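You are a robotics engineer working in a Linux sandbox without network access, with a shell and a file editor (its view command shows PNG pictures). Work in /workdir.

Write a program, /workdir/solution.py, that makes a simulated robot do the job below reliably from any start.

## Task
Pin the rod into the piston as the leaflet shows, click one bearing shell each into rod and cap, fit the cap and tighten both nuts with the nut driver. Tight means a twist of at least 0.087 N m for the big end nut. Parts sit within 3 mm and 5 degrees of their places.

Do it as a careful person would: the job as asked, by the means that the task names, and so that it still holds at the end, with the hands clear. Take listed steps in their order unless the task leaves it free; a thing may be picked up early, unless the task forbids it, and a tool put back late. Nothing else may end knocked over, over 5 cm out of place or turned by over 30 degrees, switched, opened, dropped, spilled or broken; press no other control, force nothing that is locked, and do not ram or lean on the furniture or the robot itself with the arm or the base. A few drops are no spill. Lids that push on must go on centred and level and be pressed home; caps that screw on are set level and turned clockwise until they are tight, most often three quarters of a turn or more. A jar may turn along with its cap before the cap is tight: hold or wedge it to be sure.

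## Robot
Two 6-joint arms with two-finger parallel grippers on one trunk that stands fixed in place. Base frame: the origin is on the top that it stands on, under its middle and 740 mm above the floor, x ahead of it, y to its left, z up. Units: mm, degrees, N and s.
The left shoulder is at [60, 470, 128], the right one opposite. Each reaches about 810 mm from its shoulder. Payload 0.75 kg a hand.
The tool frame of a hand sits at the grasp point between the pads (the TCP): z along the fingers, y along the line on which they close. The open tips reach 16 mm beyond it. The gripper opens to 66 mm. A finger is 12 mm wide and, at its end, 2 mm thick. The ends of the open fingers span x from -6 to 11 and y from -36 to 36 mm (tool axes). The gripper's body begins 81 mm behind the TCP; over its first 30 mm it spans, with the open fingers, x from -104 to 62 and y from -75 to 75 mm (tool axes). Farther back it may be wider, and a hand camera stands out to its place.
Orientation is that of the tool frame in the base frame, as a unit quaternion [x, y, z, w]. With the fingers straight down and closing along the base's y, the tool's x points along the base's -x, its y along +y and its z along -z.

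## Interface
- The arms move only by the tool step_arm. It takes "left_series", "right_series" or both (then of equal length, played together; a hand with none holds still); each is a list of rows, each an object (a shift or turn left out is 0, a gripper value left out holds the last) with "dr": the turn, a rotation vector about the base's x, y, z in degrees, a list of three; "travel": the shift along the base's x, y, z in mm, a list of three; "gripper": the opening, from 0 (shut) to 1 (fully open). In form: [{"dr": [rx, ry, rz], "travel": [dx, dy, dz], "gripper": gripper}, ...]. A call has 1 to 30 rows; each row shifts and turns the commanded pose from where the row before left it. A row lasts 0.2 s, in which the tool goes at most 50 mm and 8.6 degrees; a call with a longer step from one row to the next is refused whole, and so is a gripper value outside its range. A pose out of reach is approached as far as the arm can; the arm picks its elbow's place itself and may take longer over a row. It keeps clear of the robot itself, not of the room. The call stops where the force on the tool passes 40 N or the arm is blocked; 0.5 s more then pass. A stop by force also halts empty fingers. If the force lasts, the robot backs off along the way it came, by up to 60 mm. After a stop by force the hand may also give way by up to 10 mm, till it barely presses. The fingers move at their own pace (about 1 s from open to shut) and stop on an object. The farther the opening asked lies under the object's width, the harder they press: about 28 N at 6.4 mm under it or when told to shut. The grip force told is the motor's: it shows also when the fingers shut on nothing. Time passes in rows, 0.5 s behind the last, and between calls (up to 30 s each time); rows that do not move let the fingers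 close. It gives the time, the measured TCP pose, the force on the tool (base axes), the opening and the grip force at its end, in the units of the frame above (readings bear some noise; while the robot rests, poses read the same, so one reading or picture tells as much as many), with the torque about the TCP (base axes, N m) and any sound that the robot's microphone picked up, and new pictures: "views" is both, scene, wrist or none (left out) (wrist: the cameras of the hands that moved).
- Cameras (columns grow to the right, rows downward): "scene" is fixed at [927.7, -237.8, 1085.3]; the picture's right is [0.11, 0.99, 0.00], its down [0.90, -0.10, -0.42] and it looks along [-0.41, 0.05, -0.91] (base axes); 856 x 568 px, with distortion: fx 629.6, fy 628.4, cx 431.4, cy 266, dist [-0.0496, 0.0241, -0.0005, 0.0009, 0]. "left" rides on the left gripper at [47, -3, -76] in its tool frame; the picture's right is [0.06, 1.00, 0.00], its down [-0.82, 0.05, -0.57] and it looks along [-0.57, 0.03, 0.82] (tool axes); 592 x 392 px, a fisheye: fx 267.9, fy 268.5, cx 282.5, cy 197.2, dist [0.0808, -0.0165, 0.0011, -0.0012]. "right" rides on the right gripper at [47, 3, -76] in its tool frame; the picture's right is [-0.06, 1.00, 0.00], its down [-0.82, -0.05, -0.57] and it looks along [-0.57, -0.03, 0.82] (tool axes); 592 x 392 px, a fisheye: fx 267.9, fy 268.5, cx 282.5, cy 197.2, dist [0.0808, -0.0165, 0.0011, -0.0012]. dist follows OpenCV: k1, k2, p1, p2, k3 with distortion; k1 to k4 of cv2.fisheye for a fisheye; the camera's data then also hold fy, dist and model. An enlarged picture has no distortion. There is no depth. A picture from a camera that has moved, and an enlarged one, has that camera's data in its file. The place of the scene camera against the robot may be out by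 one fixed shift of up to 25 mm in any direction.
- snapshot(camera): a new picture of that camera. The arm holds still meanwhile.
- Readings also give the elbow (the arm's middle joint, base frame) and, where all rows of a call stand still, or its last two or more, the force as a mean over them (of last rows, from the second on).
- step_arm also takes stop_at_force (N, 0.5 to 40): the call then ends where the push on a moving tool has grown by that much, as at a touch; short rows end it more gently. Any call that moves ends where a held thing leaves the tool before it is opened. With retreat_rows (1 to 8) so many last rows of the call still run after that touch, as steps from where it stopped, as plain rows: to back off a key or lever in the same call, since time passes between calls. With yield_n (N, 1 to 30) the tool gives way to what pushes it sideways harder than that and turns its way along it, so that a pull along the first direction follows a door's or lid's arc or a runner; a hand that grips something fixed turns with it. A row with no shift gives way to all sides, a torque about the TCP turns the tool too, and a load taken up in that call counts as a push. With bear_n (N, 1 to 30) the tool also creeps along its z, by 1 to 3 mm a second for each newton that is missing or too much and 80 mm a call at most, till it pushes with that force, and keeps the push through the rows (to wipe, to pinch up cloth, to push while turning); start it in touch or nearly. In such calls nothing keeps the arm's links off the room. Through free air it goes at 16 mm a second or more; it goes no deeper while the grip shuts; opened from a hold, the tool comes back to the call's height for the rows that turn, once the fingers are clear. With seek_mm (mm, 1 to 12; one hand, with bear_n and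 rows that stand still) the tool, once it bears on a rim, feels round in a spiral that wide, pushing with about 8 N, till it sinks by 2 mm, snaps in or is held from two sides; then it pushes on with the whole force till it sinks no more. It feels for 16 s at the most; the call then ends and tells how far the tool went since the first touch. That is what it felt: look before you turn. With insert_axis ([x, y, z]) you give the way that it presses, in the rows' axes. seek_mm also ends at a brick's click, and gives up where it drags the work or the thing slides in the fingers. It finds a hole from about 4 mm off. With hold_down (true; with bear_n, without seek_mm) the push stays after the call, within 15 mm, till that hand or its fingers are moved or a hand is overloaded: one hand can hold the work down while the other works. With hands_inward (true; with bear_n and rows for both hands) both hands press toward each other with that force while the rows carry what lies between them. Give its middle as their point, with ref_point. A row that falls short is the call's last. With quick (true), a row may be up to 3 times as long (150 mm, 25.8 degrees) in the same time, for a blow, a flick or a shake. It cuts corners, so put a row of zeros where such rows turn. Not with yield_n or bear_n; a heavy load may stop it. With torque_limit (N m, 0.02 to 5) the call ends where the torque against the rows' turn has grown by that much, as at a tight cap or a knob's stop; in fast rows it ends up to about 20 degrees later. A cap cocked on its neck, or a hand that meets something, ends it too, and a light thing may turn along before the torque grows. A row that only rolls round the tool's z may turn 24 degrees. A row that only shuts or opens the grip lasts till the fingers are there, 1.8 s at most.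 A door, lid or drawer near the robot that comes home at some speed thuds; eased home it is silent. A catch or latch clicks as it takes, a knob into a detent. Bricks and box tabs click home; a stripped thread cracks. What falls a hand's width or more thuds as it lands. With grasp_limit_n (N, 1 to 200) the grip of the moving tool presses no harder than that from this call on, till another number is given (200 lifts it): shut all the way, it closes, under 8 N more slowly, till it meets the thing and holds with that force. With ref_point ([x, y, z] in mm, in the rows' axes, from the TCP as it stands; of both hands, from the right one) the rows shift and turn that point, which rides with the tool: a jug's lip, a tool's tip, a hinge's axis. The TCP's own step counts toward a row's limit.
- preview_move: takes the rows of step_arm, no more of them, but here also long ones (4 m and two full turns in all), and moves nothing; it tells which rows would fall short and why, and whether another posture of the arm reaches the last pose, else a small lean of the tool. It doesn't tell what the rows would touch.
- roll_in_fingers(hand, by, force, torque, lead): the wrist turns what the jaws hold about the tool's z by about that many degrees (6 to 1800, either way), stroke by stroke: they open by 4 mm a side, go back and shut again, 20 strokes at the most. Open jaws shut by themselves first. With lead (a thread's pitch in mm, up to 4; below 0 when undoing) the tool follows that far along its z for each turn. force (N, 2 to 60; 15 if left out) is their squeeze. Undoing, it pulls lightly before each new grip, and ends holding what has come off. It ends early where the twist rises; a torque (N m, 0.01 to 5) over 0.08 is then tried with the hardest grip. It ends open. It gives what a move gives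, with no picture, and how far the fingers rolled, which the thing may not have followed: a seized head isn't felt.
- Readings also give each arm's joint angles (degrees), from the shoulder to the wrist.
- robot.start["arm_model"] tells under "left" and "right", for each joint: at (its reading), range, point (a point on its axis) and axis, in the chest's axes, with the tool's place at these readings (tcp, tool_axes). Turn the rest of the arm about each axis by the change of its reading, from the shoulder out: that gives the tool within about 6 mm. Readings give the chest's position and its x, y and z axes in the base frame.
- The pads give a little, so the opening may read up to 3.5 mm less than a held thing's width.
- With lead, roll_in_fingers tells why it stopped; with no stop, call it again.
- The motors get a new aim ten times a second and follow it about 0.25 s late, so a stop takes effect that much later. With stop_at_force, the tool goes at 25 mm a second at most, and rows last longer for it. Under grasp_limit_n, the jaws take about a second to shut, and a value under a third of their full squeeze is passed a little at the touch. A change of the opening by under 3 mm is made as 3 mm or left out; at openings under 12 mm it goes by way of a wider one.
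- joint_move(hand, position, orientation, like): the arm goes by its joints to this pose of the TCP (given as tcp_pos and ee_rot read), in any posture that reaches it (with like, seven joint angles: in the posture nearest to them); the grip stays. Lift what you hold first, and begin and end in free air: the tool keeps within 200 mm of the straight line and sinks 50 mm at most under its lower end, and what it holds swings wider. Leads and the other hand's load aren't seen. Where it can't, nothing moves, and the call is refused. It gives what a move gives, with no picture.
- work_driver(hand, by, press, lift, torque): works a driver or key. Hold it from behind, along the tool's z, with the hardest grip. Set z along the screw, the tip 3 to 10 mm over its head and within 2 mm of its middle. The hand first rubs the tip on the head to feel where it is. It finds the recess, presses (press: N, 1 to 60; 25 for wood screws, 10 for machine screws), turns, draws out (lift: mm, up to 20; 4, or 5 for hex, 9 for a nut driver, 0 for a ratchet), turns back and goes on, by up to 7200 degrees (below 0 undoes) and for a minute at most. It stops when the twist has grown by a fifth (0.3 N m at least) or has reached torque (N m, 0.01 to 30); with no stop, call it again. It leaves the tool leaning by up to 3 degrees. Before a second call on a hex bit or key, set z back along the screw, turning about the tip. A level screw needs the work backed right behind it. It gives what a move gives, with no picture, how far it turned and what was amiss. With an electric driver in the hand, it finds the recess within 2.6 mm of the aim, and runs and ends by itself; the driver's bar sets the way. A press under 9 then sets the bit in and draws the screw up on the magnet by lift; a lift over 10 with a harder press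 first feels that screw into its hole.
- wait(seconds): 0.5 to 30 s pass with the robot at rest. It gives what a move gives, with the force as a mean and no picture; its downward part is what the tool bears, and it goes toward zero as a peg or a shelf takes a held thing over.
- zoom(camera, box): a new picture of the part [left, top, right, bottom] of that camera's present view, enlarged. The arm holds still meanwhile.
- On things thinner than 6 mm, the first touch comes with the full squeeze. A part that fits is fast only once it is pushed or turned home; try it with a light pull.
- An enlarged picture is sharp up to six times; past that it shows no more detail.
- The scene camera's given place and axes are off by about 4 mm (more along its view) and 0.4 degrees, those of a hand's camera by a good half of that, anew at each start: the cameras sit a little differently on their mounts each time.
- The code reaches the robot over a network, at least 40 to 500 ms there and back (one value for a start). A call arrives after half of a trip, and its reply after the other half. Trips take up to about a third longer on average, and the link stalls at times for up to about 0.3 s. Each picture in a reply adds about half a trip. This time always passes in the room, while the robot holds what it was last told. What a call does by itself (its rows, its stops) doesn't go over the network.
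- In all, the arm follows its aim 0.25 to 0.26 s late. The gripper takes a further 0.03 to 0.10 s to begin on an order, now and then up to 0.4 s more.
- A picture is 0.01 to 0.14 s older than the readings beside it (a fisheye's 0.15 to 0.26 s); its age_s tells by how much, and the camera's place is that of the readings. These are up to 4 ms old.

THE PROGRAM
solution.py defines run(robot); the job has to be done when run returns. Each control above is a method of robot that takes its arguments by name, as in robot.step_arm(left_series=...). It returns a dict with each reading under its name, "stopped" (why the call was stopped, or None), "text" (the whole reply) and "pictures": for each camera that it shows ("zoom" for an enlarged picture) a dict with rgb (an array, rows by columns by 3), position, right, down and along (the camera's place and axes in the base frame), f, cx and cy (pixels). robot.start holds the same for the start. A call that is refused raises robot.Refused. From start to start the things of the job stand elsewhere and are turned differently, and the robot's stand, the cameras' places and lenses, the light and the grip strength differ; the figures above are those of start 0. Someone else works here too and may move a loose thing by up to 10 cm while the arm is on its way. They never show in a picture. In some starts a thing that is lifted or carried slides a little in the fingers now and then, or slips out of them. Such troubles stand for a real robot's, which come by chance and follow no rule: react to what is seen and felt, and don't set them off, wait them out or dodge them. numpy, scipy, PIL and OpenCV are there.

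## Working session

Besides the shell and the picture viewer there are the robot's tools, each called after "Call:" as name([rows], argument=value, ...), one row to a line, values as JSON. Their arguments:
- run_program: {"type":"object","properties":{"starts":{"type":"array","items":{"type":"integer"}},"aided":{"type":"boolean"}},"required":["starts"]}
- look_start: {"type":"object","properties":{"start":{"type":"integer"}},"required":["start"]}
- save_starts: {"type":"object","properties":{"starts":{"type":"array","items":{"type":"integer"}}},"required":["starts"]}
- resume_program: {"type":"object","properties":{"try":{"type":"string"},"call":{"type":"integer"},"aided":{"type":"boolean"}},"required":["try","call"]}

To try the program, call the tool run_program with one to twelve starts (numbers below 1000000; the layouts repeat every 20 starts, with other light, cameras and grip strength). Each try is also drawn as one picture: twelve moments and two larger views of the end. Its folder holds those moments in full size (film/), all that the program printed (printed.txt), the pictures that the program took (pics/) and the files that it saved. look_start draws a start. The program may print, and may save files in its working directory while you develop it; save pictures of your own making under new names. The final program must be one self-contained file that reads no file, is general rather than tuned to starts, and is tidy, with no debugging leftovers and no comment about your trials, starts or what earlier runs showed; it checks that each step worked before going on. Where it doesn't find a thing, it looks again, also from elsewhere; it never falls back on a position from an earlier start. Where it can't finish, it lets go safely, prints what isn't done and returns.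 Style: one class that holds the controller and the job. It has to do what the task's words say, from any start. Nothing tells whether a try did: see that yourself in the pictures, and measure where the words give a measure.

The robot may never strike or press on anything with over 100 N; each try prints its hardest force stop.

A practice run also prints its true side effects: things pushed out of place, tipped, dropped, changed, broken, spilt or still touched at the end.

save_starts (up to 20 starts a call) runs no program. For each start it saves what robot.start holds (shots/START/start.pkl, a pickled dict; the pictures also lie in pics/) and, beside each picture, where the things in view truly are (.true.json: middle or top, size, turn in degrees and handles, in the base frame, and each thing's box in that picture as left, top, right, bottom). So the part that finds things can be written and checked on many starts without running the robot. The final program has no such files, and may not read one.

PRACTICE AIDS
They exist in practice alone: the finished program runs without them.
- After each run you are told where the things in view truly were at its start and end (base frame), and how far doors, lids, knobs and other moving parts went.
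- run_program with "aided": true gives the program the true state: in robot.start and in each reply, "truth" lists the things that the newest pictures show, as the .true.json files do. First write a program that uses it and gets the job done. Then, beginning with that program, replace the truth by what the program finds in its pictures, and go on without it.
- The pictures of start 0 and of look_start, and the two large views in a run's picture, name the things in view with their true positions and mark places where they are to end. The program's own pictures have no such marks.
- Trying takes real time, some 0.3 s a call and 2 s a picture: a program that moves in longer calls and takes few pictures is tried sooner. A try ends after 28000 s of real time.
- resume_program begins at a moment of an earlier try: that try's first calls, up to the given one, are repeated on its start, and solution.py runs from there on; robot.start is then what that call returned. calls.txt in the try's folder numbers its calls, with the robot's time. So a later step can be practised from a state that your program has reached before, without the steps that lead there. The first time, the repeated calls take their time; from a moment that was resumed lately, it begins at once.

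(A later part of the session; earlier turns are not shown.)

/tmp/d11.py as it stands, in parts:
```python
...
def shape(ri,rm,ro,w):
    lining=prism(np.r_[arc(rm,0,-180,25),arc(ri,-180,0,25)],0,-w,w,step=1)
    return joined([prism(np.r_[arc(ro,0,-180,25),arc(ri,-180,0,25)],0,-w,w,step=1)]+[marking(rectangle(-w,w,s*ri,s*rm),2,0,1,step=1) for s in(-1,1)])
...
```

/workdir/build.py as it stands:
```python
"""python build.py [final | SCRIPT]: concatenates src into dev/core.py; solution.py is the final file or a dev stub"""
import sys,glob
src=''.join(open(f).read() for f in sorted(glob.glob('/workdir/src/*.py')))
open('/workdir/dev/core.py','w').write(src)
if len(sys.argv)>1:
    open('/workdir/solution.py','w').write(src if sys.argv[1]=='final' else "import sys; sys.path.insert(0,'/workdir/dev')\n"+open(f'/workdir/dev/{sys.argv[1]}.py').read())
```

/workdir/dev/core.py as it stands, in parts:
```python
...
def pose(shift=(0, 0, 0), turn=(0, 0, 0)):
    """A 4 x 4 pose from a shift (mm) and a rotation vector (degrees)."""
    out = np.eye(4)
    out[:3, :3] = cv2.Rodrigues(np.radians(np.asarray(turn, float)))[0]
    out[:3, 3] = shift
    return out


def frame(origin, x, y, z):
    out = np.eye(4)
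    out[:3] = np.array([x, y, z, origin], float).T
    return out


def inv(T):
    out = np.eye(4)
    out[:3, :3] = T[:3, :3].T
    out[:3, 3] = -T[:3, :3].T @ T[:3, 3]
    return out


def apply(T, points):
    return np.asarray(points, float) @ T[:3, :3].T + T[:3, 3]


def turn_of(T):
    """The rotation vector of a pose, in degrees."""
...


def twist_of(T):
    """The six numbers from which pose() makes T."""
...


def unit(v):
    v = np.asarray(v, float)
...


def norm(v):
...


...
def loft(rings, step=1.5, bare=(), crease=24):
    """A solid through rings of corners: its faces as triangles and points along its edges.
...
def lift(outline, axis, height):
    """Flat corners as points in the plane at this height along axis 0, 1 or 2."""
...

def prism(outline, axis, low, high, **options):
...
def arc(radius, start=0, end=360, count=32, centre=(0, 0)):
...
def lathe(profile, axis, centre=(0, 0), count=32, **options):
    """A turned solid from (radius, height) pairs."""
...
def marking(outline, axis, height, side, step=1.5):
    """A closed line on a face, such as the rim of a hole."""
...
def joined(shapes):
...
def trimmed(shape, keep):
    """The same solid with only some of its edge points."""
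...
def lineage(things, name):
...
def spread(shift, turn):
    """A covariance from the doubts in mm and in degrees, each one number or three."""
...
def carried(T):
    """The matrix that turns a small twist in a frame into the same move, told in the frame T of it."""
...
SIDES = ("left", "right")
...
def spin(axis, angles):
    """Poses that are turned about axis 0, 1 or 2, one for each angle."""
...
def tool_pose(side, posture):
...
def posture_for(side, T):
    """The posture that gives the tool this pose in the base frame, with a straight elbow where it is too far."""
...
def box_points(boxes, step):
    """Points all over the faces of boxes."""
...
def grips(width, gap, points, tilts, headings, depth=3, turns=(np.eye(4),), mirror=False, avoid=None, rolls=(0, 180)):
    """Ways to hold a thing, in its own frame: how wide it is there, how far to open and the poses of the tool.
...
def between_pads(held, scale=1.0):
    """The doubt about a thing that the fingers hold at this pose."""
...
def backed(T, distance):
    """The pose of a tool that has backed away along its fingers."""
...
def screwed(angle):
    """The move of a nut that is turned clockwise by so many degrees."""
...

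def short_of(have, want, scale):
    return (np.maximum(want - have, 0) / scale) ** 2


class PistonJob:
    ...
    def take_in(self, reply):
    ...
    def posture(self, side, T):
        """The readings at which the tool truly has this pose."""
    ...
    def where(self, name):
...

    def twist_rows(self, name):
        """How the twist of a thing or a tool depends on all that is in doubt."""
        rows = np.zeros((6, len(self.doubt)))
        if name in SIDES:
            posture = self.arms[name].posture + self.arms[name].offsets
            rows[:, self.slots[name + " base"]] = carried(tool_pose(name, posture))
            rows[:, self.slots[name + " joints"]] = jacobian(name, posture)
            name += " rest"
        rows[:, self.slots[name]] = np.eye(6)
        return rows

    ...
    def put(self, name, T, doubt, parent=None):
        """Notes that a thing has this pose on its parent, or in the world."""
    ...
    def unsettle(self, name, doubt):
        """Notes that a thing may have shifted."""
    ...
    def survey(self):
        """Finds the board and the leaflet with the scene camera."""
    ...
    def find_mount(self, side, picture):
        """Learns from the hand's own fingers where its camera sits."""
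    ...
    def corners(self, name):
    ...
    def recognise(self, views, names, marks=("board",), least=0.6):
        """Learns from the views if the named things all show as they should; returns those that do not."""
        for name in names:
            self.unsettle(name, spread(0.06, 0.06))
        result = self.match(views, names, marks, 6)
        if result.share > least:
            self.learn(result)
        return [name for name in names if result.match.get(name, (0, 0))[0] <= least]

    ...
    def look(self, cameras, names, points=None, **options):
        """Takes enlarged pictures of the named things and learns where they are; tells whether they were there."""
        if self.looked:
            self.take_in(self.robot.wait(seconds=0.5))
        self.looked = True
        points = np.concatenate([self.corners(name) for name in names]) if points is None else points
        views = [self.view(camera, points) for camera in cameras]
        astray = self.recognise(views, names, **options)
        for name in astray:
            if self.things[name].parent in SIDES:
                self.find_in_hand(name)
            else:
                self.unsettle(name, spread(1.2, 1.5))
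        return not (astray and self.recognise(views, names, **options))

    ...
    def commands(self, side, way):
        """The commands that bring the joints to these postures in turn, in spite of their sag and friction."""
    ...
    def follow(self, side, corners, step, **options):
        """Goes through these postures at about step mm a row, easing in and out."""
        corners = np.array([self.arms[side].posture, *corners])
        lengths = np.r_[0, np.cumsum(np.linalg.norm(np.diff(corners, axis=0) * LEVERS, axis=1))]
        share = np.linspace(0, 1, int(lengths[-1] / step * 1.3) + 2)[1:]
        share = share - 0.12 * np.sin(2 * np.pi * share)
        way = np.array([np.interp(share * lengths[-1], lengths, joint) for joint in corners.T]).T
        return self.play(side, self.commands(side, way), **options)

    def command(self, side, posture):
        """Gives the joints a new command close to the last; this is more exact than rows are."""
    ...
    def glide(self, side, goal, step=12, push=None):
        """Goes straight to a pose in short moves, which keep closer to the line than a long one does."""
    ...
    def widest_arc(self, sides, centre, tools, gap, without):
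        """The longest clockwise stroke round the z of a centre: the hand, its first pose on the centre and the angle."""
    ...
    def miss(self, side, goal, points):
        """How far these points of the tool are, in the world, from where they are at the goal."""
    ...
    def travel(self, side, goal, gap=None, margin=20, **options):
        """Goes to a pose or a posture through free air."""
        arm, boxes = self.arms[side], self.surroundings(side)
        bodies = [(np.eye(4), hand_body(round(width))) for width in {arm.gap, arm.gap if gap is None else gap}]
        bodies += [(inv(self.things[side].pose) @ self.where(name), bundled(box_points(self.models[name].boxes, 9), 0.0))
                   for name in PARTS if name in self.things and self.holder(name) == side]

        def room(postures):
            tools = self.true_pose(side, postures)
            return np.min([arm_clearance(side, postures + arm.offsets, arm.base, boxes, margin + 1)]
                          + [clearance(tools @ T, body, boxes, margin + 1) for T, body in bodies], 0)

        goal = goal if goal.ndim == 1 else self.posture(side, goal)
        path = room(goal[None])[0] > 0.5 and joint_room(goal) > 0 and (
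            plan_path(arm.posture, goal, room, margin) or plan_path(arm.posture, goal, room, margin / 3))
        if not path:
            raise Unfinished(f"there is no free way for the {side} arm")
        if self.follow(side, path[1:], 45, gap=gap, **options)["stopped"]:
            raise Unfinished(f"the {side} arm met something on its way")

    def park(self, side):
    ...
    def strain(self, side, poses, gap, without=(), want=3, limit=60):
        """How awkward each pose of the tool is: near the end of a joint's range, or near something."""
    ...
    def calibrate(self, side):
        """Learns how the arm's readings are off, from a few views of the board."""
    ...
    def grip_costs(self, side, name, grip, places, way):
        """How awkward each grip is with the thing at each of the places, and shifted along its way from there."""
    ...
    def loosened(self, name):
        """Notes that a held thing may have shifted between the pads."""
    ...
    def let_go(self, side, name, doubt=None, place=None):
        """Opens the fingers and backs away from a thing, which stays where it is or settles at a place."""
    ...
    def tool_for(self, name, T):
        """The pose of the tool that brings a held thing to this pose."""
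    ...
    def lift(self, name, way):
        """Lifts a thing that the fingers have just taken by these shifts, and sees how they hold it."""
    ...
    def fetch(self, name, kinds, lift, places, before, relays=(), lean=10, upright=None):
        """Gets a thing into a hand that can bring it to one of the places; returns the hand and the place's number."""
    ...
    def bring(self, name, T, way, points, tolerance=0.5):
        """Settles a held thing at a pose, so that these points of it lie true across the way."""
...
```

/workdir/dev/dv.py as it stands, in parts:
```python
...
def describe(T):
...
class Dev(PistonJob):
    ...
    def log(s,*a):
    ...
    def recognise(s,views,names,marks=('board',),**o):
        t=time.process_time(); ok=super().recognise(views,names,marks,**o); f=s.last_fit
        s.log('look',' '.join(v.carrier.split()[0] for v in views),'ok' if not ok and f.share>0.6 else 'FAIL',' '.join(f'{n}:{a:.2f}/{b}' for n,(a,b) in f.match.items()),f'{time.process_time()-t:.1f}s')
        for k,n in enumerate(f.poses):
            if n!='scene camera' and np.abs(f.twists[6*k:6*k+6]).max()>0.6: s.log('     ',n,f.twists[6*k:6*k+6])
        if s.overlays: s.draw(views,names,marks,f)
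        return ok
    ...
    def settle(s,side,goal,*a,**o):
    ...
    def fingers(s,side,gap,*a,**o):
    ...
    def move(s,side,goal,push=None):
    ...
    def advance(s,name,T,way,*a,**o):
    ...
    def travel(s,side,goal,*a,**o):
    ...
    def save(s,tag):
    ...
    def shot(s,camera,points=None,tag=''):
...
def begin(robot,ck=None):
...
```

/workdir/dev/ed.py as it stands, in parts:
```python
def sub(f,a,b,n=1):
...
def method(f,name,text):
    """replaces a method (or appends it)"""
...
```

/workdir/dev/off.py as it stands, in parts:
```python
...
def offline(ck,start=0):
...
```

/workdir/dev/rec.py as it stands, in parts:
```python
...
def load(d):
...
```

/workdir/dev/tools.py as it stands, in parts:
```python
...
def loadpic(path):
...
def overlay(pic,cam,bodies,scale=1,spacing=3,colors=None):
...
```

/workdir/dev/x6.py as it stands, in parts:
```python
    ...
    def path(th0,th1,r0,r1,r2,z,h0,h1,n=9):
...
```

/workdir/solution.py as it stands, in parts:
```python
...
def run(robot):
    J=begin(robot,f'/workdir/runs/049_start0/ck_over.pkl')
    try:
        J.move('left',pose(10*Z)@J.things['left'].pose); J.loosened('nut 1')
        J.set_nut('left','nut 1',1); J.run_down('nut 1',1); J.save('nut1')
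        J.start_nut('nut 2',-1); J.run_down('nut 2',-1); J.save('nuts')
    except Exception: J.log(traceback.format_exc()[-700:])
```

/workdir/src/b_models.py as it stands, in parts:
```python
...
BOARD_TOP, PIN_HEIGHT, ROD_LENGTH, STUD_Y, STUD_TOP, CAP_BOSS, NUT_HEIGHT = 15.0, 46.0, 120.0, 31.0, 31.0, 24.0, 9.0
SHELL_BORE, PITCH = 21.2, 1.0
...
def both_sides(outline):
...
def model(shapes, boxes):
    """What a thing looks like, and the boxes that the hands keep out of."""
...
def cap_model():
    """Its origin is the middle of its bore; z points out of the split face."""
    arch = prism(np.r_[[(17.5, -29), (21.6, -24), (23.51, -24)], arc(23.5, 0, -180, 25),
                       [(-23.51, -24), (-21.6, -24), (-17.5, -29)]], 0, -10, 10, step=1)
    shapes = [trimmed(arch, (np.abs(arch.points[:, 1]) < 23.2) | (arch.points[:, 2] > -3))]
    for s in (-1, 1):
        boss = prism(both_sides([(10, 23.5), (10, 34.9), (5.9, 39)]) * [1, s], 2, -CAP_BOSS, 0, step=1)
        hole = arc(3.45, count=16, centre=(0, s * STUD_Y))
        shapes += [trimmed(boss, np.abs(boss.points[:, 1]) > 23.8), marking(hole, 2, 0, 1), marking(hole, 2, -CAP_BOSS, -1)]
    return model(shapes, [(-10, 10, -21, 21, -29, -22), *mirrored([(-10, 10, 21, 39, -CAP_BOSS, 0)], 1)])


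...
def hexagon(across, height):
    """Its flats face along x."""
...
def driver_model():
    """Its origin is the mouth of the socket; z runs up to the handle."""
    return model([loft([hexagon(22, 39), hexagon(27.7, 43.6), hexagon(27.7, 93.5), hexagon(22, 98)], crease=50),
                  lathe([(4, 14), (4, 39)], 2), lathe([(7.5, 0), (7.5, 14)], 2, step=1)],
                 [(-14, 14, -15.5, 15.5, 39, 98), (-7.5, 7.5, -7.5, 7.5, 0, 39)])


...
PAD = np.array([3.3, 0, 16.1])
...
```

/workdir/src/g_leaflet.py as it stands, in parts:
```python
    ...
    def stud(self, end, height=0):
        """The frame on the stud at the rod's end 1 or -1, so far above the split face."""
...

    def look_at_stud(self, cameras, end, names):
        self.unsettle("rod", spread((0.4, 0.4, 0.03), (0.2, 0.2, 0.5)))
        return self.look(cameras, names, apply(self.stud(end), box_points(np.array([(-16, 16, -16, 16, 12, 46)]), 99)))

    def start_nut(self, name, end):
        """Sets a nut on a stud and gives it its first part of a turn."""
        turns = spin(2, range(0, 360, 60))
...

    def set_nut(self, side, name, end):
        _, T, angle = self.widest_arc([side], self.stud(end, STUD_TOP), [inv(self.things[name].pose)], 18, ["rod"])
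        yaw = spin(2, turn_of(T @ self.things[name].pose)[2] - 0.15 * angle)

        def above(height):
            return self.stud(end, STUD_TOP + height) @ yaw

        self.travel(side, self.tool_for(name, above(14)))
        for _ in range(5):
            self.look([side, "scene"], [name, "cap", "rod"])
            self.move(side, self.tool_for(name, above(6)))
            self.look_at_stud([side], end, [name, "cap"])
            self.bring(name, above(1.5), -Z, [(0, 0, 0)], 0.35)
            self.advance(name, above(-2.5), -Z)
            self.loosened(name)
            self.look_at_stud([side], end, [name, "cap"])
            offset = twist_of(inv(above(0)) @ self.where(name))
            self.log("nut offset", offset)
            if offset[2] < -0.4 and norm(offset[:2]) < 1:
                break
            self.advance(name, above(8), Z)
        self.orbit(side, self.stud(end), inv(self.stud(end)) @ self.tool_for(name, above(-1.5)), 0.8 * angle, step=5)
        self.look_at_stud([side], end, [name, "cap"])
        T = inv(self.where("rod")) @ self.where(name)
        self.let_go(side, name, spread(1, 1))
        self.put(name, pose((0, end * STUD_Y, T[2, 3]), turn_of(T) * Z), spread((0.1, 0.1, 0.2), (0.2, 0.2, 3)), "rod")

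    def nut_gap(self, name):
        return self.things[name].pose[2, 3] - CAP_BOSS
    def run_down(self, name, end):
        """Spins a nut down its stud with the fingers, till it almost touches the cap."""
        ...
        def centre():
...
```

View /workdir/pics/m.png

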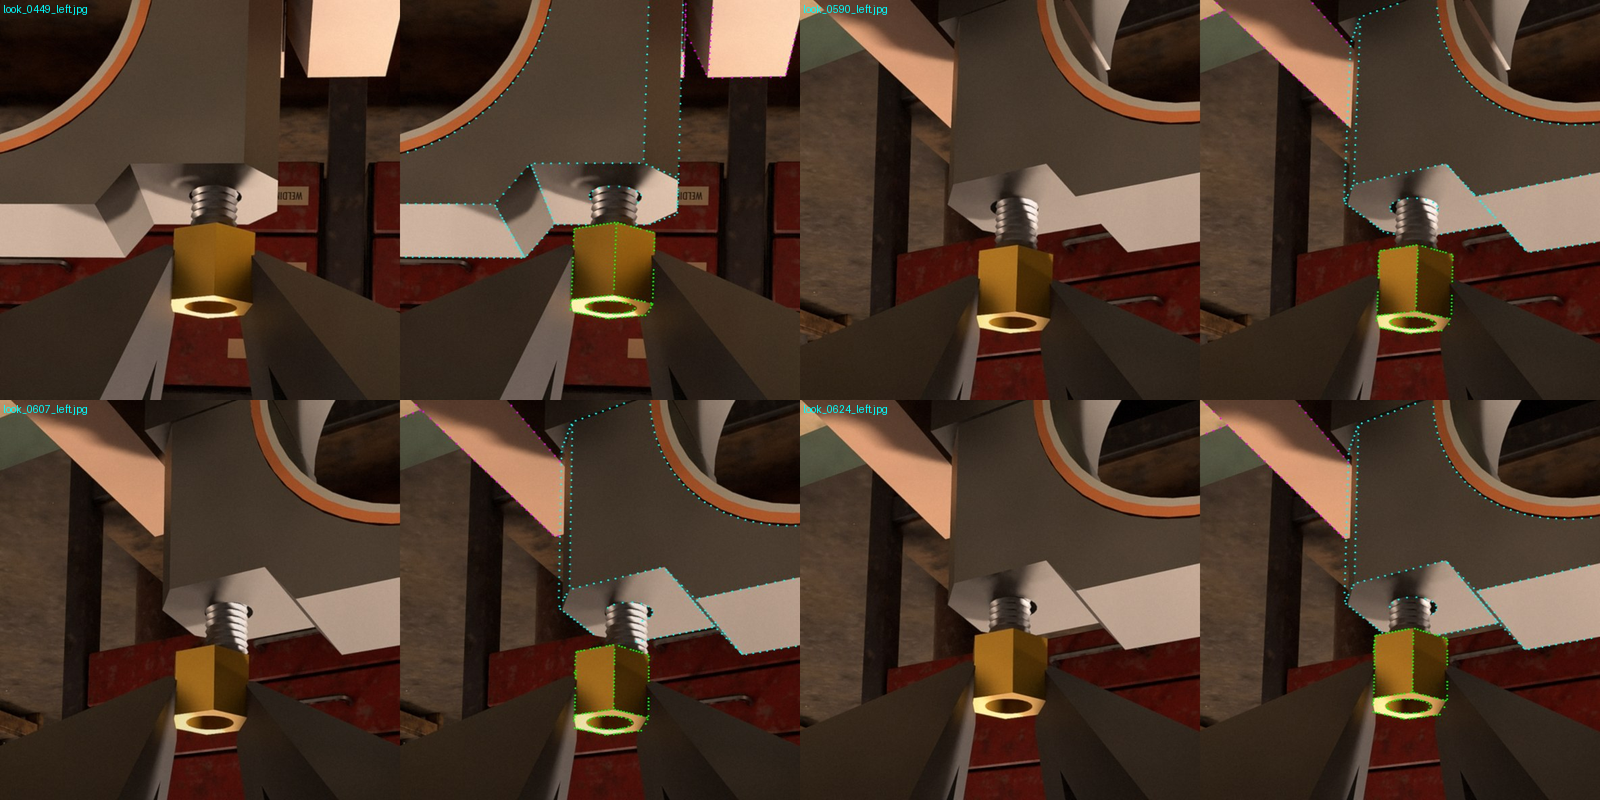

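```bash
cd /workdir; cat > /tmp/d15.py <<'E'
import sys; sys.path.insert(0,'/workdir/dev')
from off import *
def pics(run,ck):
    C=load('/workdir/runs/'+run); fs=sorted(glob.glob(f'/workdir/runs/{run}/pics/*.png')); out=[]
    Z_=[c for c in C if c[1] in('zoom','snapshot')]; fs=fs[-len(Z_):]; last=C[0][3]; i=0
    for c in C:
        if 't' in c[3] and 'left_tcp_pos' in c[3]: last=c[3]
        if c[1] in('zoom','snapshot'): out.append((c[0],c[2]['camera'],fs[i],last)); i+=1
    return out
def cap(y1,x2,y2,a=17.5,b=21.6,top=29,boss=24):
    arch = prism(np.r_[[(a, -top), (b, -boss), (23.51, -boss)], arc(23.5, 0, -180, 25),[(-23.51, -boss), (-b, -boss), (-a, -top)]], 0, -10, 10, step=1)
    shapes = [trimmed(arch, (np.abs(arch.points[:, 1]) < 23.2) | (arch.points[:, 2] > -3))]
    for s in (-1, 1):
        bo = prism(both_sides([(10, 23.5), (10, y1), (x2, y2)]) * [1, s], 2, -boss, 0, step=1)
        hole = arc(3.45, count=16, centre=(0, s * STUD_Y))
        shapes += [trimmed(bo, np.abs(bo.points[:, 1]) > 23.8), marking(hole, 2, 0, 1), marking(hole, 2, -boss, -1)]
    return joined(shapes)
if __name__=='__main__':
  V=[]
  for run,ck,want in (('051_start0','051_start0/ck_nut1.pkl',(4,6,18,70,72,153,155,159,193,195)),('048_start0','048_start0/ck_cap.pkl',(42,43))):
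    J=offline('/workdir/runs/'+ck); J.log=lambda *a:0
    for n,cam,f,r in pics(run,ck):
        if n not in want: continue
        J.take_in(r); p=loadpic(f)
        th={'cap':Record(pose=J.where('rod')@spin(0,180),parent=None,shape=cap(34.9,5.9,39)),'cam':Record(pose=J.where(cam+' camera'),parent=None,shape=None)}
        for s in SIDES: th[s]=J.things[s]
        th['board']=J.things['board']
        v=Record(picture=p,carrier='cam',mount=np.eye(4))
        r=max((fit([v],th,['cap'],spread(1.5,1),{'cap'},s) for s in range(4)),key=lambda r:r.score); th['cap'].pose=r.poses['cap']; print(n,cam,r.match); V.append((v,th))
  def score(P):
    t=0
    for v,th in V:
        th['cap'].shape=cap(*P); r=fit([v],th,['cap'],spread(0.4,0.3),{'cap'}); t+=r.score
    return t
  P=[34.9,5.9,39,17.5,21.6,29,24]; b=score(P); print(b)
  for d in (0.5,0.25,0.12):
    for rep in range(2):
      for k in range(7):
        for s in (-d,d):
            Q=list(P); Q[k]+=s; c=score(Q)
            if c>b: b,P=c,Q
    print(round(b),np.round(P,2))
E
time python /tmp/d15.py
```

```text
0
0 [34.9  5.9 39.  17.5 21.6 29.  24. ]
0 [34.9  5.9 39.  17.5 21.6 29.  24. ]
0 [34.9  5.9 39.  17.5 21.6 29.  24. ]
real	0m0.625s
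user	0m0.588s
sys	0m0.138s
```

```bash
cd /workdir; sed -i 's/(4,6,18,70,72,153,155,159,193,195)/(434,435,437,449,501,583,584,586,590,624,626)/; s/(42,43)/(394,395)/' /tmp/d15.py; time python /tmp/d15.py
```

```text
434 left {'cap': (0.7586206896551724, 374)}
435 scene {'cap': (0.8926829268292683, 366)}
437 left {'cap': (0.8808510638297873, 207)}
449 left {'cap': (0.8782608695652174, 202)}
501 left {'cap': (0.632768361581921, 224)}
583 left {'cap': (0.7070707070707071, 350)}
584 scene {'cap': (0.7936117936117936, 323)}
586 left {'cap': (0.6796875, 174)}
590 left {'cap': (0.6708860759493671, 159)}
624 left {'cap': (0.6964980544747081, 179)}
626 left {'cap': (0.7763713080168776, 184)}
394 right {'cap': (0.7474402730375427, 219)}
395 scene {'cap': (0.891566265060241, 370)}
1273.6442636101422
1398 [34.9  4.9 39.  17.5 21.6 29.  24. ]
1405 [34.9   4.9  39.   17.5  21.35 29.   24.  ]
1451 [34.9   4.9  39.   17.5  21.47 29.   24.  ]
real	0m23.983s
user	0m23.846s
sys	0m0.112s
```

```bash
cd /workdir/dev; python - <<'E'
from ed import *
sub('m','[(17.5, -29), (21.6, -24), (23.51, -24)]','[(17.5, -29), (21.5, -24), (23.51, -24)]')
sub('m','(-21.6, -24)','(-21.5, -24)')
sub('m','(10, 34.9), (5.9, 39)','(10, 35), (5, 39)')
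sub('e','''    def twist_rows(self''','''    def root(self, name):
        """The part that a thing is built onto, or the thing itself."""
        return [link for link in lineage(self.things, name) if link not in SIDES][-1]

    def twist_rows(self''')
sub('e','''        for name in names:
            self.unsettle(name, spread(0.06, 0.06))''','''        for name in set(map(self.root, names)):
            self.unsettle(name, spread(0.06, 0.06))''')
sub('e','''        for name in astray:
            if self.things''','''        for name in set(map(self.root, astray)):
            if self.things''')
E
cd ..; cat > dev/x3.py <<'E'
from dv import *
import traceback,re
def run(robot):
    J=begin(robot)
    try:
        J.survey()
        for s in SIDES: J.find_mount(s,robot.start['pictures'][s])
        for s in SIDES: J.park(s)
        J.calibrate('left')
        N='driver'; S='left'
        g=grips(27.7,42,[(0,0,60)],(65,70,75),[90],9,spin(2,range(0,360,60)),rolls=[0])
        c=J.grip_costs(S,N,g,[J.where(N)],[45*Z])[0]; k=c.argmin(); J.log(c[k],describe(J.where(N)@g.poses[k]))
        T=J.where(N)@g.poses[k]
        J.travel(S,backed(T,60),gap=42); J.look([S,'scene'],[N],least=0.3); J.save('before')
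        J.move(S,backed(T,20)); J.look([S],[N],least=0.3)
        J.settle(S,T,T[:3,2],0.8); J.fingers(S,0,200)
        J.put(N,inv(g.poses[k]),between_pads(inv(g.poses[k])),S); J.arms[S].grip=g
        J.lift(N,[45*Z]); J.shot('scene',J.corners(N))
        # show the socket to the scene camera
        cam=J.where('scene camera')[:3,3]; dice=np.random.default_rng(0)
        for lean in (0,25,90):
            p=np.array([0,120,300.]); z=unit(p-cam); x=unit(np.cross(z,Y)); F=frame(p,x,np.cross(z,x),z)
            P=F@spin(2,dice.uniform(0,360,3000))@spin(0,lean)@spin(2,dice.uniform(0,360,3000))@inv(J.things[N].pose)
            c=J.strain(S,P,28); J.log(c.min()); J.travel(S,P[c.argmin()]); J.shot('scene',J.corners(N),str(lean)); J.save(f'lean{lean}')
        J.shot(S,J.corners(N))
    except Exception: J.log(traceback.format_exc()[-700:])
E
python build.py x3
```

```text
(no output)
```

Call:
run_program(starts=[0])

```text
start 0: the program ran to its end; ended at 74 s after 34 calls; force stops 0; side effects: pr driver is still touched; picture: runs/052_start0/film.png
truly, at the start (base frame, mm): forged piston rod middle [485.0, -130.0, 100.0], turned 90.0 degrees; wrist pin middle [615.0, -120.0, 35.0], turned 90.0 degrees; big end cap middle [485.0, 190.0, 34.0], turned 90.0 degrees; bearing shell middle [615.0, -240.0, 35.0], turned 90.0 degrees; bearing shell middle [515.0, -240.0, 35.0], turned 90.0 degrees; big end nut middle [395.0, 108.0, 20.0], turned 117.0 degrees; big end nut middle [457.0, 264.0, 20.0], turned -54.0 degrees; mailer leaflet middle [233.0, -860.0, 173.0], turned 90.0 degrees; piston leaflet middle [243.0, -34.0, 133.0], turned 90.0 degrees; stubby nut driver middle [575.0, 310.0, 64.0], turned 90.0 degrees; piston parts board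 middle [535.0, 30.0, 81.0], turned 90.0 degrees; slipper piston middle [555.0, 30.0, 41.0], turned 90.0 degrees; cylinder head leaflet middle [27.0, -860.0, 173.0], turned 90.0 degrees
truly, at the end (base frame, mm): forged piston rod middle [485.0, -130.0, 100.0], turned 90.0 degrees; wrist pin middle [615.0, -120.0, 35.0], turned 90.0 degrees; big end cap middle [485.0, 190.0, 34.0], turned 90.0 degrees; bearing shell middle [615.0, -240.0, 35.0], turned 90.0 degrees; bearing shell middle [515.0, -240.0, 35.0], turned 90.0 degrees; big end nut middle [395.0, 108.0, 20.0], turned 117.0 degrees; big end nut middle [457.0, 264.0, 20.0], turned -54.0 degrees; stubby nut driver middle [588.0, 189.0, 301.0], turned -34.0 degrees; slipper piston middle [555.0, 30.0, 41.0], turned 90.0 degrees; piston parts board middle [535.0, 30.0, 81.0], turned 90.0 degrees; piston leaflet middle [243.0, -34.0, 133.0], turned 90.0 degrees
checkpoint before call 14 t 29
checkpoint lean0 call 28 t 53
checkpoint lean25 call 31 t 67
checkpoint lean90 call 33 t 73
```

```bash
cd /workdir; tail -n 24 runs/052_start0/log.txt | cut -c1-150; cd runs/052_start0; ls *.jpg
```

```text
[11 t23]       left [-0.77  0.74 -0.01 -0.14 -0.    0.22]
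[11 t23] 1.8070663706551935 tilt 65 head 30 x [-0.37 -0.21 -0.91] at [ 16. 277.  81.]
[12 t29] travel left tilt 65 head 30 x [-0.37 -0.21 -0.9 ] at [-31. 248. 104.] 0.0s
[14 t29] look left scene ok board:0.94/454 driver:0.61/224 1.5s
[14 t29]       left [ 2.9   4.22 -0.58 -1.45  0.73  0.8 ]
[14 t29] checkpoint before
[16 t33] look left FAIL board:0.85/195 driver:0.48/76 0.4s
[16 t33]       left [ 0.06 -1.08  0.28  0.18  0.01 -0.08]
[17 t35] settle left 0.69 in 1
[18 t36] fingers left 0 -> 30.8 force 27.9
[23 t41] look left FAIL board:1.00/69 driver:0.52/134 0.3s
[23 t41]       driver [-3.04 -1.69  1.33 -1.58  2.86 -0.11]
[24 t41] rediscover driver False  0.7s
[24 t41] look left FAIL board:1.00/69 driver:0.52/135 0.3s
[24 t41]       driver [-3.04 -1.69  1.34 -1.58  2.86 -0.11]
[25 t41] 0.0
[27 t53] travel left tilt 87 head -10 x [-0.02 -0.36  0.93] at [-30. 147. 247.] 0.0s
[28 t53] checkpoint lean0
[28 t53] 0.0
[30 t67] travel left tilt 92 head -67 x [0.6  0.28 0.75] at [-47. 133. 257.] 0.1s
[31 t67] checkpoint lean25
[31 t67] 0.0
[32 t73] travel left tilt 79 head -67 x [-0.92 -0.4   0.04] at [ 41. 172. 303.] 0.0s
[33 t73] checkpoint lean90
look_0005_left.jpg
look_0007_left.jpg
look_0009_left.jpg
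look_0011_left.jpg
look_0014_left.jpg
look_0014_scene.jpg
look_0016_left.jpg
look_0023_left.jpg
look_0024_left.jpg
look_0024_left_re.jpg
shot_0025_scene.jpg
shot_0028_scene0.jpg
shot_0031_scene25.jpg
shot_0033_scene90.jpg
shot_0034_left.jpg
```

```bash
cd /workdir; R=runs/052_start0; python - <<'E'
from PIL import Image
R='/workdir/runs/052_start0/'
ims=[Image.open(R+'look_0014_left.jpg'),Image.open(R+'look_0023_left.jpg')]
o=Image.new('RGB',(1700,1000))
o.paste(ims[0].resize((850,425)),(0,0)); o.paste(ims[1].resize((850,425)),(850,0))
for k,f in enumerate(('shot_0028_scene0.jpg','shot_0031_scene25.jpg','shot_0033_scene90.jpg')):
    im=Image.open(R+f); o.paste(im.crop((145,0,711,568)),(k*566,428))
o.save('/workdir/pics/m.png')
E
```

```text
(no output)
```

View /workdir/pics/m.png

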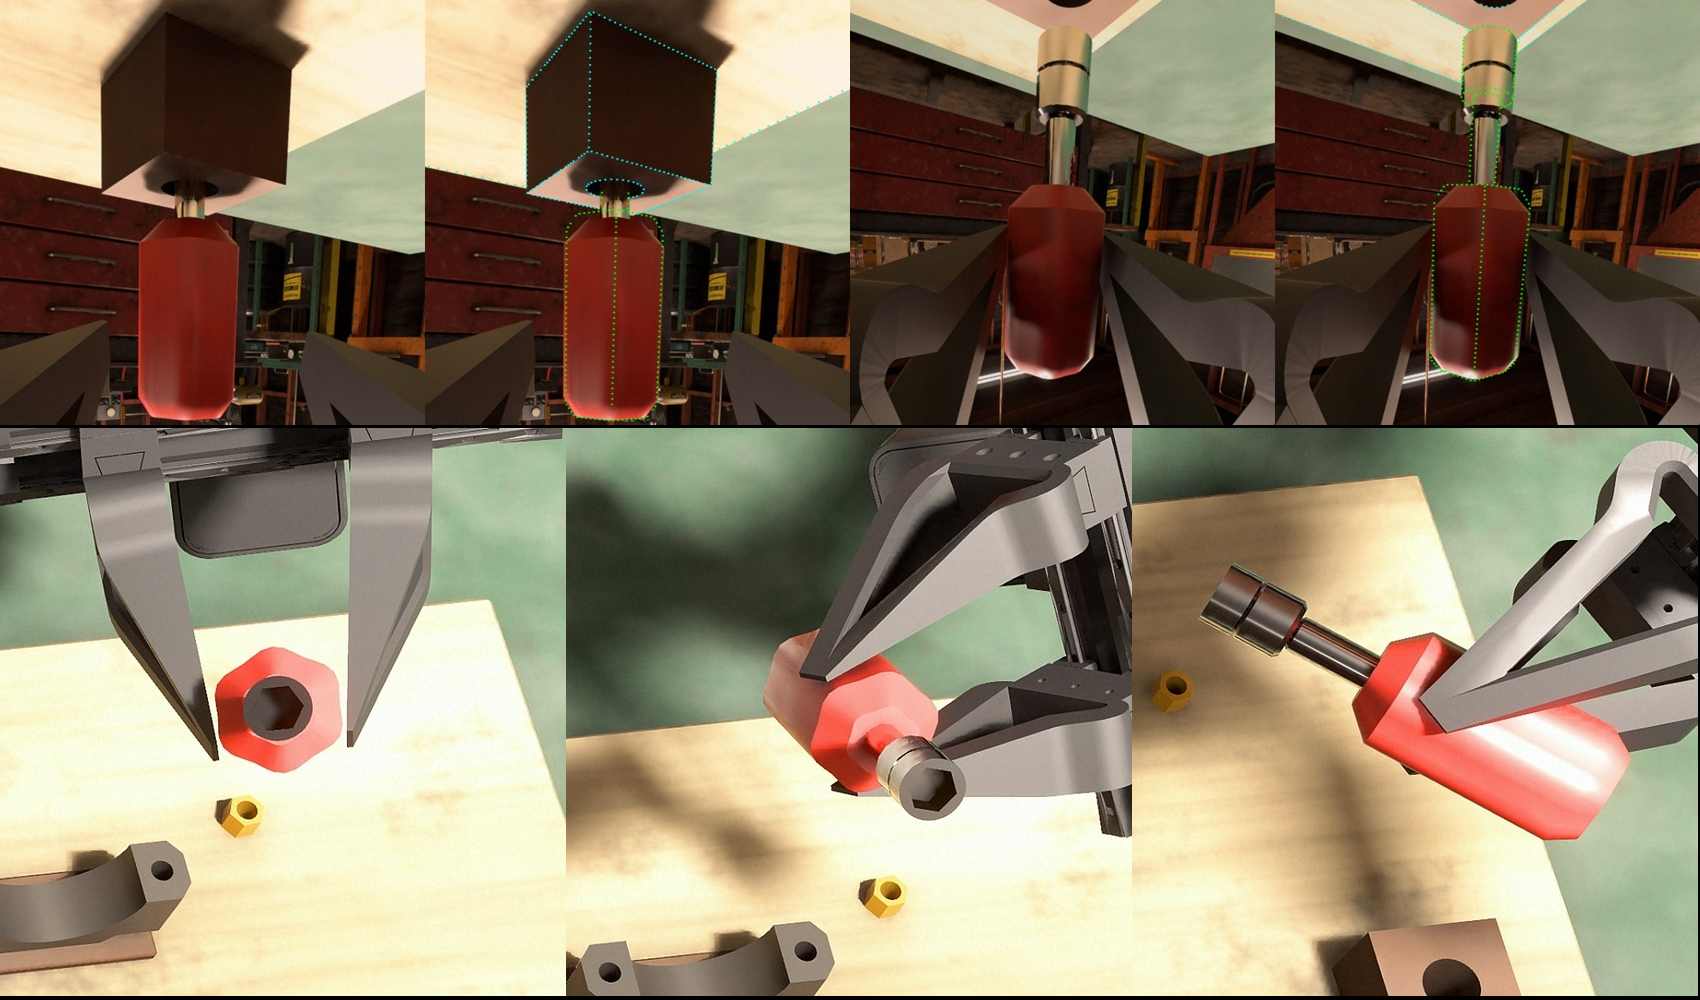

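```bash
cd /workdir; cat > /tmp/d16.py <<'E'
import sys; sys.path.insert(0,'/workdir/dev'); sys.path.insert(0,'/tmp')
from off import *
from d15 import pics
names='rs ls rk z0 r0 z1 r fl z2 r2 z3 af yaw'.split()
def drv(rs,ls,rk,z0,r0,z1,r,fl,z2,r2,z3,af,yaw):
    lob=arc(1,count=36)*(1-fl*np.cos(np.radians(np.arange(36)*60)))[:,None]
    H=loft([lift(lob*a,2,h) for a,h in ((r0,z0),(r,z1),(r,z2),(r2,z3))],crease=40,bare=(1,2))
    return joined([H,lathe([(rk,ls),(rk,z0)],2,bare=(0,)),lathe([(rs,0),(rs,ls),(rs-1.5,ls+1.5)],2,step=1,crease=60),
      marking(arc(af/np.sqrt(3),30+yaw,390+yaw,6),2,0,-1,step=0.7)])
P=[7.5,19,4,39,9,45,14.9,0.06,92,11,98,10.8,15]
V=[]
for n,cam,f,r in pics('052_start0',None):
    if n not in (13,14,23,25,28,31,33,34): continue
    J=offline('/workdir/runs/052_start0/ck_%s.pkl'%('before' if n<15 else 'lean0')); J.take_in(r)
    V.append((n,Record(picture=loadpic(f),carrier='cam',mount=np.eye(4)),{'d':Record(pose=J.where('driver'),parent=None,shape=drv(*P)),'cam':Record(pose=J.where(cam+' camera'),parent=None,shape=None),'left':J.things['left'],'board':J.things['board']}))
for n,v,th in V:
    C=carried(pose(-60*Z)); r=max((fit([v],th,['d'],C@spread(1.5,(2,2,4))@C.T,{'d'},s) for s in range(6)),key=lambda r:r.score); th['d'].pose=r.poses['d']; print(n,r.match,r.twists)
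def score(P,keep=False):
    t=0
    for n,v,th in V:
        th['d'].shape=drv(*P); r=fit([v],th,['d'],spread(0.5,(0.4,0.4,1)),{'d'}); t+=r.score
        if keep: th['d'].pose=r.poses['d']
    return t
sc=np.array([.5,1.5,.5,1.5,1,1.5,.5,.02,1.5,1,1,.6,10])
b=score(P)
for d in (1,1,0.5,0.5,0.25,0.12):
    for k in range(len(P)):
        for s in (-d,d):
            Q=list(P); Q[k]+=s*sc[k]; c=score(Q)
            if c>b: b,P=c,Q
    b=score(P,True); print(round(b),dict(zip(names,np.round(P,2).tolist())))
ims=[]
for n,v,th in V:
    if n in (23,28,31,33):
        im=overlay(v.picture,th['cam'].pose,[(th['d'].shape,th['d'].pose),(th['left'].shape,th['left'].pose)],1,5); h,w=im.shape[:2]; ims.append(im[:560,w//2-210:w//2+210])
Image.fromarray(np.concatenate(ims,1)).save('/workdir/pics/m.png')
E
time python /tmp/d16.py
```

```text
13 {'d': (0.8181818181818182, 90)} [-1.03 -0.36  1.21 -0.48  0.39  0.84]
14 {'d': (0.7666666666666667, 69)} [-0.55  0.4   0.57  0.26  0.42  2.69]
23 {'d': (0.8041237113402062, 156)} [-2.65 -1.51  1.14 -1.61  1.84  2.42]
25 {'d': (0.7804878048780488, 96)} [-0.71  0.1   1.15 -0.44 -0.34  0.92]
28 {'d': (0.44954128440366975, 49)} [-1.55  0.04 -0.01  0.46  1.33  1.05]
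31 {'d': (0.601010101010101, 119)} [-1.33 -1.54 -0.83  0.09  0.41 -2.5 ]
33 {'d': (0.7225130890052356, 138)} [-0.7  -0.63  1.5   0.23  0.39  3.11]
34 {'d': (0.7857142857142857, 154)} [-2.73 -1.32  1.3  -1.03  2.09  2.9 ]
333 {'rs': 7.5, 'ls': 19.0, 'rk': 4.5, 'z0': 39.0, 'r0': 9.0, 'z1': 45.0, 'r': 14.9, 'fl': 0.06, 'z2': 92.0, 'r2': 11.0, 'z3': 98.0, 'af': 10.2, 'yaw': 25.0}
335 {'rs': 7.5, 'ls': 19.0, 'rk': 4.5, 'z0': 39.0, 'r0': 9.0, 'z1': 45.0, 'r': 14.9, 'fl': 0.06, 'z2': 92.0, 'r2': 11.0, 'z3': 98.0, 'af': 10.2, 'yaw': 25.0}
400 {'rs': 7.75, 'ls': 18.25, 'rk': 4.5, 'z0': 39.0, 'r0': 8.5, 'z1': 45.75, 'r': 14.9, 'fl': 0.07, 'z2': 92.0, 'r2': 11.5, 'z3': 98.0, 'af': 10.2, 'yaw': 30.0}
414 {'rs': 7.75, 'ls': 18.25, 'rk': 4.25, 'z0': 39.0, 'r0': 8.5, 'z1': 45.75, 'r': 14.9, 'fl': 0.07, 'z2': 92.0, 'r2': 11.5, 'z3': 98.0, 'af': 10.2, 'yaw': 30.0}
419 {'rs': 7.88, 'ls': 18.25, 'rk': 4.25, 'z0': 39.0, 'r0': 8.5, 'z1': 45.75, 'r': 14.9, 'fl': 0.07, 'z2': 92.0, 'r2': 11.5, 'z3': 98.0, 'af': 10.2, 'yaw': 30.0}
434 {'rs': 7.82, 'ls': 18.43, 'rk': 4.31, 'z0': 39.18, 'r0': 8.5, 'z1': 45.93, 'r': 14.9, 'fl': 0.07, 'z2': 91.82, 'r2': 11.38, 'z3': 98.0, 'af': 10.2, 'yaw': 30.0}
real	0m22.730s
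user	0m22.600s
sys	0m0.134s
```

View /workdir/pics/m.png

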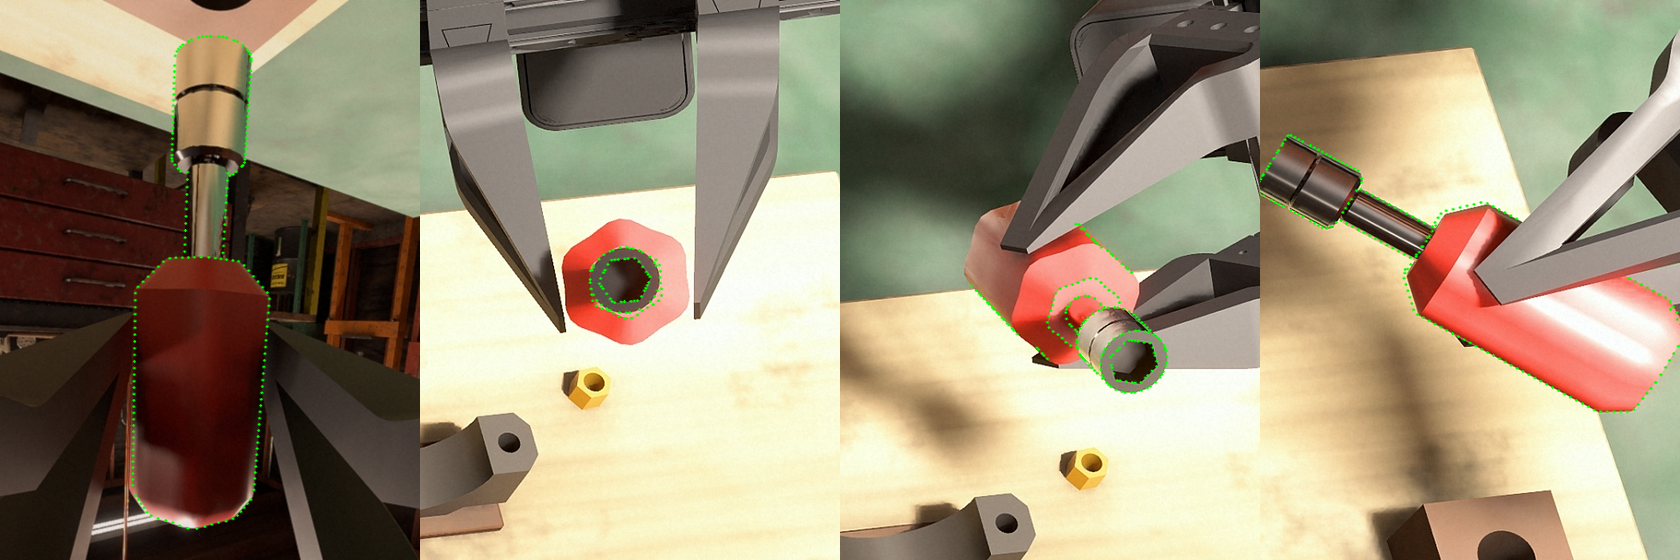

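```bash
cd /workdir; cd dev; python - <<'E'
from ed import *
sub('m','''    """Its origin is the mouth of the socket; z runs up to the handle."""
    return model([loft([hexagon(22, 39), hexagon(27.7, 43.6), hexagon(27.7, 93.5), hexagon(22, 98)], crease=50),
                  lathe([(4, 14), (4, 39)], 2), lathe([(7.5, 0), (7.5, 14)], 2, step=1)],
                 [(-14, 14, -15.5, 15.5, 39, 98), (-7.5, 7.5, -7.5, 7.5, 0, 39)])''',
'''    """Its origin is the mouth of the socket, whose corners point along x; z runs up to the handle."""
    lobes = arc(1, count=36) * (1 - 0.07 * np.cos(np.radians(np.arange(36) * 60)))[:, None]
    handle = [lift(lobes * r, 2, z) for r, z in ((8.5, 39.2), (14.9, 45.9), (14.9, 91.8), (11.4, 98))]
    return model([loft(handle, crease=40, bare=(1, 2)), lathe([(4.3, 18.4), (4.3, 39.2)], 2, bare=(0,)),
                  lathe([(7.8, 0), (7.8, 18.4), (6.3, 19.9)], 2, step=1, crease=60)],
                 [(-15, 15, -15, 15, 39, 98), (-7.5, 7.5, -7.5, 7.5, 0, 39)])''')
method('e','play','''
    def play(self, side, commands, gaps=(), **options):
        """Sends commanded postures as rows, some with a new gap; returns the last reply, early if a call was stopped."""
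        arm, rows, gaps = self.arms[side], [], dict(gaps)
        for k, T in enumerate(tool_pose(side, np.array(commands))):
            travel, turn = T[:3, 3] - arm.command[:3, 3], turn_of(T @ inv(arm.command))
            count = int(max(norm(travel) / 48, norm(turn) / 8.3) / (3 if options.get("quick") else 1)) + 1
            travel, turn = np.round(travel / count, 1), np.round(turn / count, 2)
            still = norm(travel) < 0.15 and norm(turn) < 0.025
            rows += [{} if still else {"travel": travel.tolist(), "dr": turn.tolist()} for _ in range(count)]
            if gaps.get(k) is not None:
                rows[-count]["gripper"] = float(np.clip(gaps[k] / 66, 0, 1))
            if not still:
                arm.command = pose(arm.command[:3, 3] + count * travel, turn_of(pose(turn=count * turn) @ arm.command))
        for part in np.array_split(rows, -(-len(rows) // 30)):
            reply = self.take_in(self.robot.step_arm(**{side + "_series": list(part)}, **options))
            if reply["stopped"]:
                arm.command = tool_pose(side, arm.posture)
                break
        return reply
''')
sub('e','path[1:], 45, gap=gap, **options)','path[1:], 45, gaps={0: gap}, **options)')
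method('e','orbit','''
    def orbit(self, side, centre, T, angle, step):
        """The postures in which the tool swings clockwise round a stud, from its pose T on that, following the thread."""
        turns = eased(abs(angle) / step) * angle
        return self.posture(side, np.array([centre @ screwed(turn) @ T for turn in turns]))

    def stroke(self, side, centre, T, angle, shut, wide):
        """Shuts the fingers, swings them round a stud, opens them and swings back."""
        way = self.orbit(side, centre, T, angle, 17)
        way = np.r_[way, way[-2::-1], [self.posture(side, centre @ T)]]
        out, back = np.split(self.commands(side, way), 2)
        rows = [posture_for(side, self.arms[side].command), *out, out[-1], out[-1], *back]
        return self.play(side, rows, {0: shut, len(out) + 2: wide}, quick=True)
''')
sub('e','''        share = np.linspace(0, 1, int(lengths[-1] / step * 1.3) + 2)[1:]
        share = share - 0.12 * np.sin(2 * np.pi * share)
''','''        share = eased(lengths[-1] / step * 1.3)
''')
sub('e','''def short_of(''','''def eased(count):
    """About so many shares of a way, up to 1, that start and end gently."""
    share = np.linspace(0, 1, int(count) + 2)[1:]
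    return share - 0.12 * np.sin(2 * np.pi * share)


def short_of(''')
method('g','look_at_stud','''
    def look_at_stud(self, cameras, end, names):
        self.unsettle("rod", spread((0.5, 0.6, 0.03), (0.25, 0.2, 0.5)))
        box = box_points(np.array([(-20, 20, -22, 22, -5, 46)]), 99)
        return self.look(cameras, [*names, "cap"], apply(self.stud(end) @ pose(-8 * end * Y), box), marks=("board", "rod"))
''')
method('g','set_nut','''
    def set_nut(self, side, name, end):
        _, T, angle = self.widest_arc([side], self.stud(end, STUD_TOP), [inv(self.things[name].pose)], 18, ["rod"])
        yaw = spin(2, turn_of(T @ self.things[name].pose)[2] - 0.15 * angle)

        def above(height):
            return self.stud(end, STUD_TOP + height) @ yaw

        self.travel(side, self.tool_for(name, above(14)))
        self.look_at_stud([side], end, [name])
        for _ in range(5):
            self.move(side, self.tool_for(name, above(6)))
            self.look_at_stud([side, "scene"], end, [name])
            self.bring(name, above(2.5), -Z, [(0, 0, 0)], 0.45)
            self.advance(name, above(-2), -Z)
            self.loosened(name)
            self.look_at_stud([side, "scene"], end, [name])
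            offset = twist_of(inv(above(0)) @ self.where(name))
            self.log("nut offset", offset)
            if offset[2] < -0.3 and norm(offset[:2]) < 1.5:
                break
        T = inv(self.stud(end)) @ self.tool_for(name, above(-1.5))
        self.play(side, self.commands(side, self.orbit(side, self.stud(end), T, 0.8 * angle, 4.5)))
        self.look_at_stud([side], end, [name])
        T = inv(self.where("rod")) @ self.where(name)
        self.let_go(side, name, spread(1, 1))
        self.put(name, pose((0, end * STUD_Y, T[2, 3]), turn_of(T) * Z), spread((0.1, 0.1, 0.2), (0.2, 0.2, 3)), "rod")
''')
s=open('/workdir/src/g_leaflet.py').read()
a=s.index('        self.look_at_stud([side], end, [name, "cap"])\n        self.glide')
s=s[:a]+'''        self.look_at_stud([side], end, [name])
        self.glide(side, centre() @ T)
        for _ in range(15):
            self.look_at_stud([side], end, [name])
            left = (self.nut_gap(name) - 0.25) / PITCH * 360
            self.log("nut", twist_of(self.things[name].pose), left, self.where("rod")[:3, 3])
            if left < 25:
                break
            for _ in range(int(np.clip(0.85 * left / angle, 1, 5))):
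                self.stroke(side, centre(), T, min(angle, left), 8, 19)
                self.things[name].pose = self.things[name].pose @ screwed(min(angle, left))
                self.log("   back", self.miss(side, centre() @ T, PAD))
                self.unsettle(name, spread((0, 0, 0.04), (0, 0, 5)))
        self.move(side, backed(centre() @ T, 30))
'''
open('/workdir/src/g_leaflet.py','w').write(s)
E
cd ..; cat > dev/x3.py <<'E'
from dv import *
import traceback,re
def run(robot):
    J=begin(robot,f'/workdir/runs/049_start0/ck_over.pkl')
    try:
        J.put('cap',spin(0,180)@spin(2,180*(J.things['cap'].pose[0,0]<0)),spread(0.2,0.2),'rod')
        J.move('left',pose(10*Z)@J.things['left'].pose); J.loosened('nut 1')
        J.set_nut('left','nut 1',1); J.run_down('nut 1',1); J.save('nut1')
        N='driver'; S='left'
        g=grips(32,44,[(0,0,60)],(65,70,75),[90],9,spin(2,range(0,360,15)),rolls=[0])
        J.fetch(N,[g],[40*Z],J.stud(1,CAP_BOSS)@spin(2,[0,15,30,45]),[15*Z])
        _,T,angle=J.widest_arc([S],J.stud(1,CAP_BOSS+3),[inv(J.things[N].pose)],44,['rod'])
        first=turn_of(T@J.things[N].pose)[2]; yaw=first-(first-turn_of(J.things['nut 1'].pose)[2]-30)%60
        J.log('arc',angle,first,yaw)
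        above=lambda h: J.stud(1,J.things['nut 1'].pose[2,3]+NUT_HEIGHT+h)@spin(2,yaw)
        J.travel(S,J.tool_for(N,above(12))); J.look([S,'scene'],[N,'nut 1','cap']); J.yaw=yaw; J.arc=(first,angle); J.save('driver')
    except Exception: J.log(traceback.format_exc()[-700:])
E
python build.py x3
```

```text
(no output)
```

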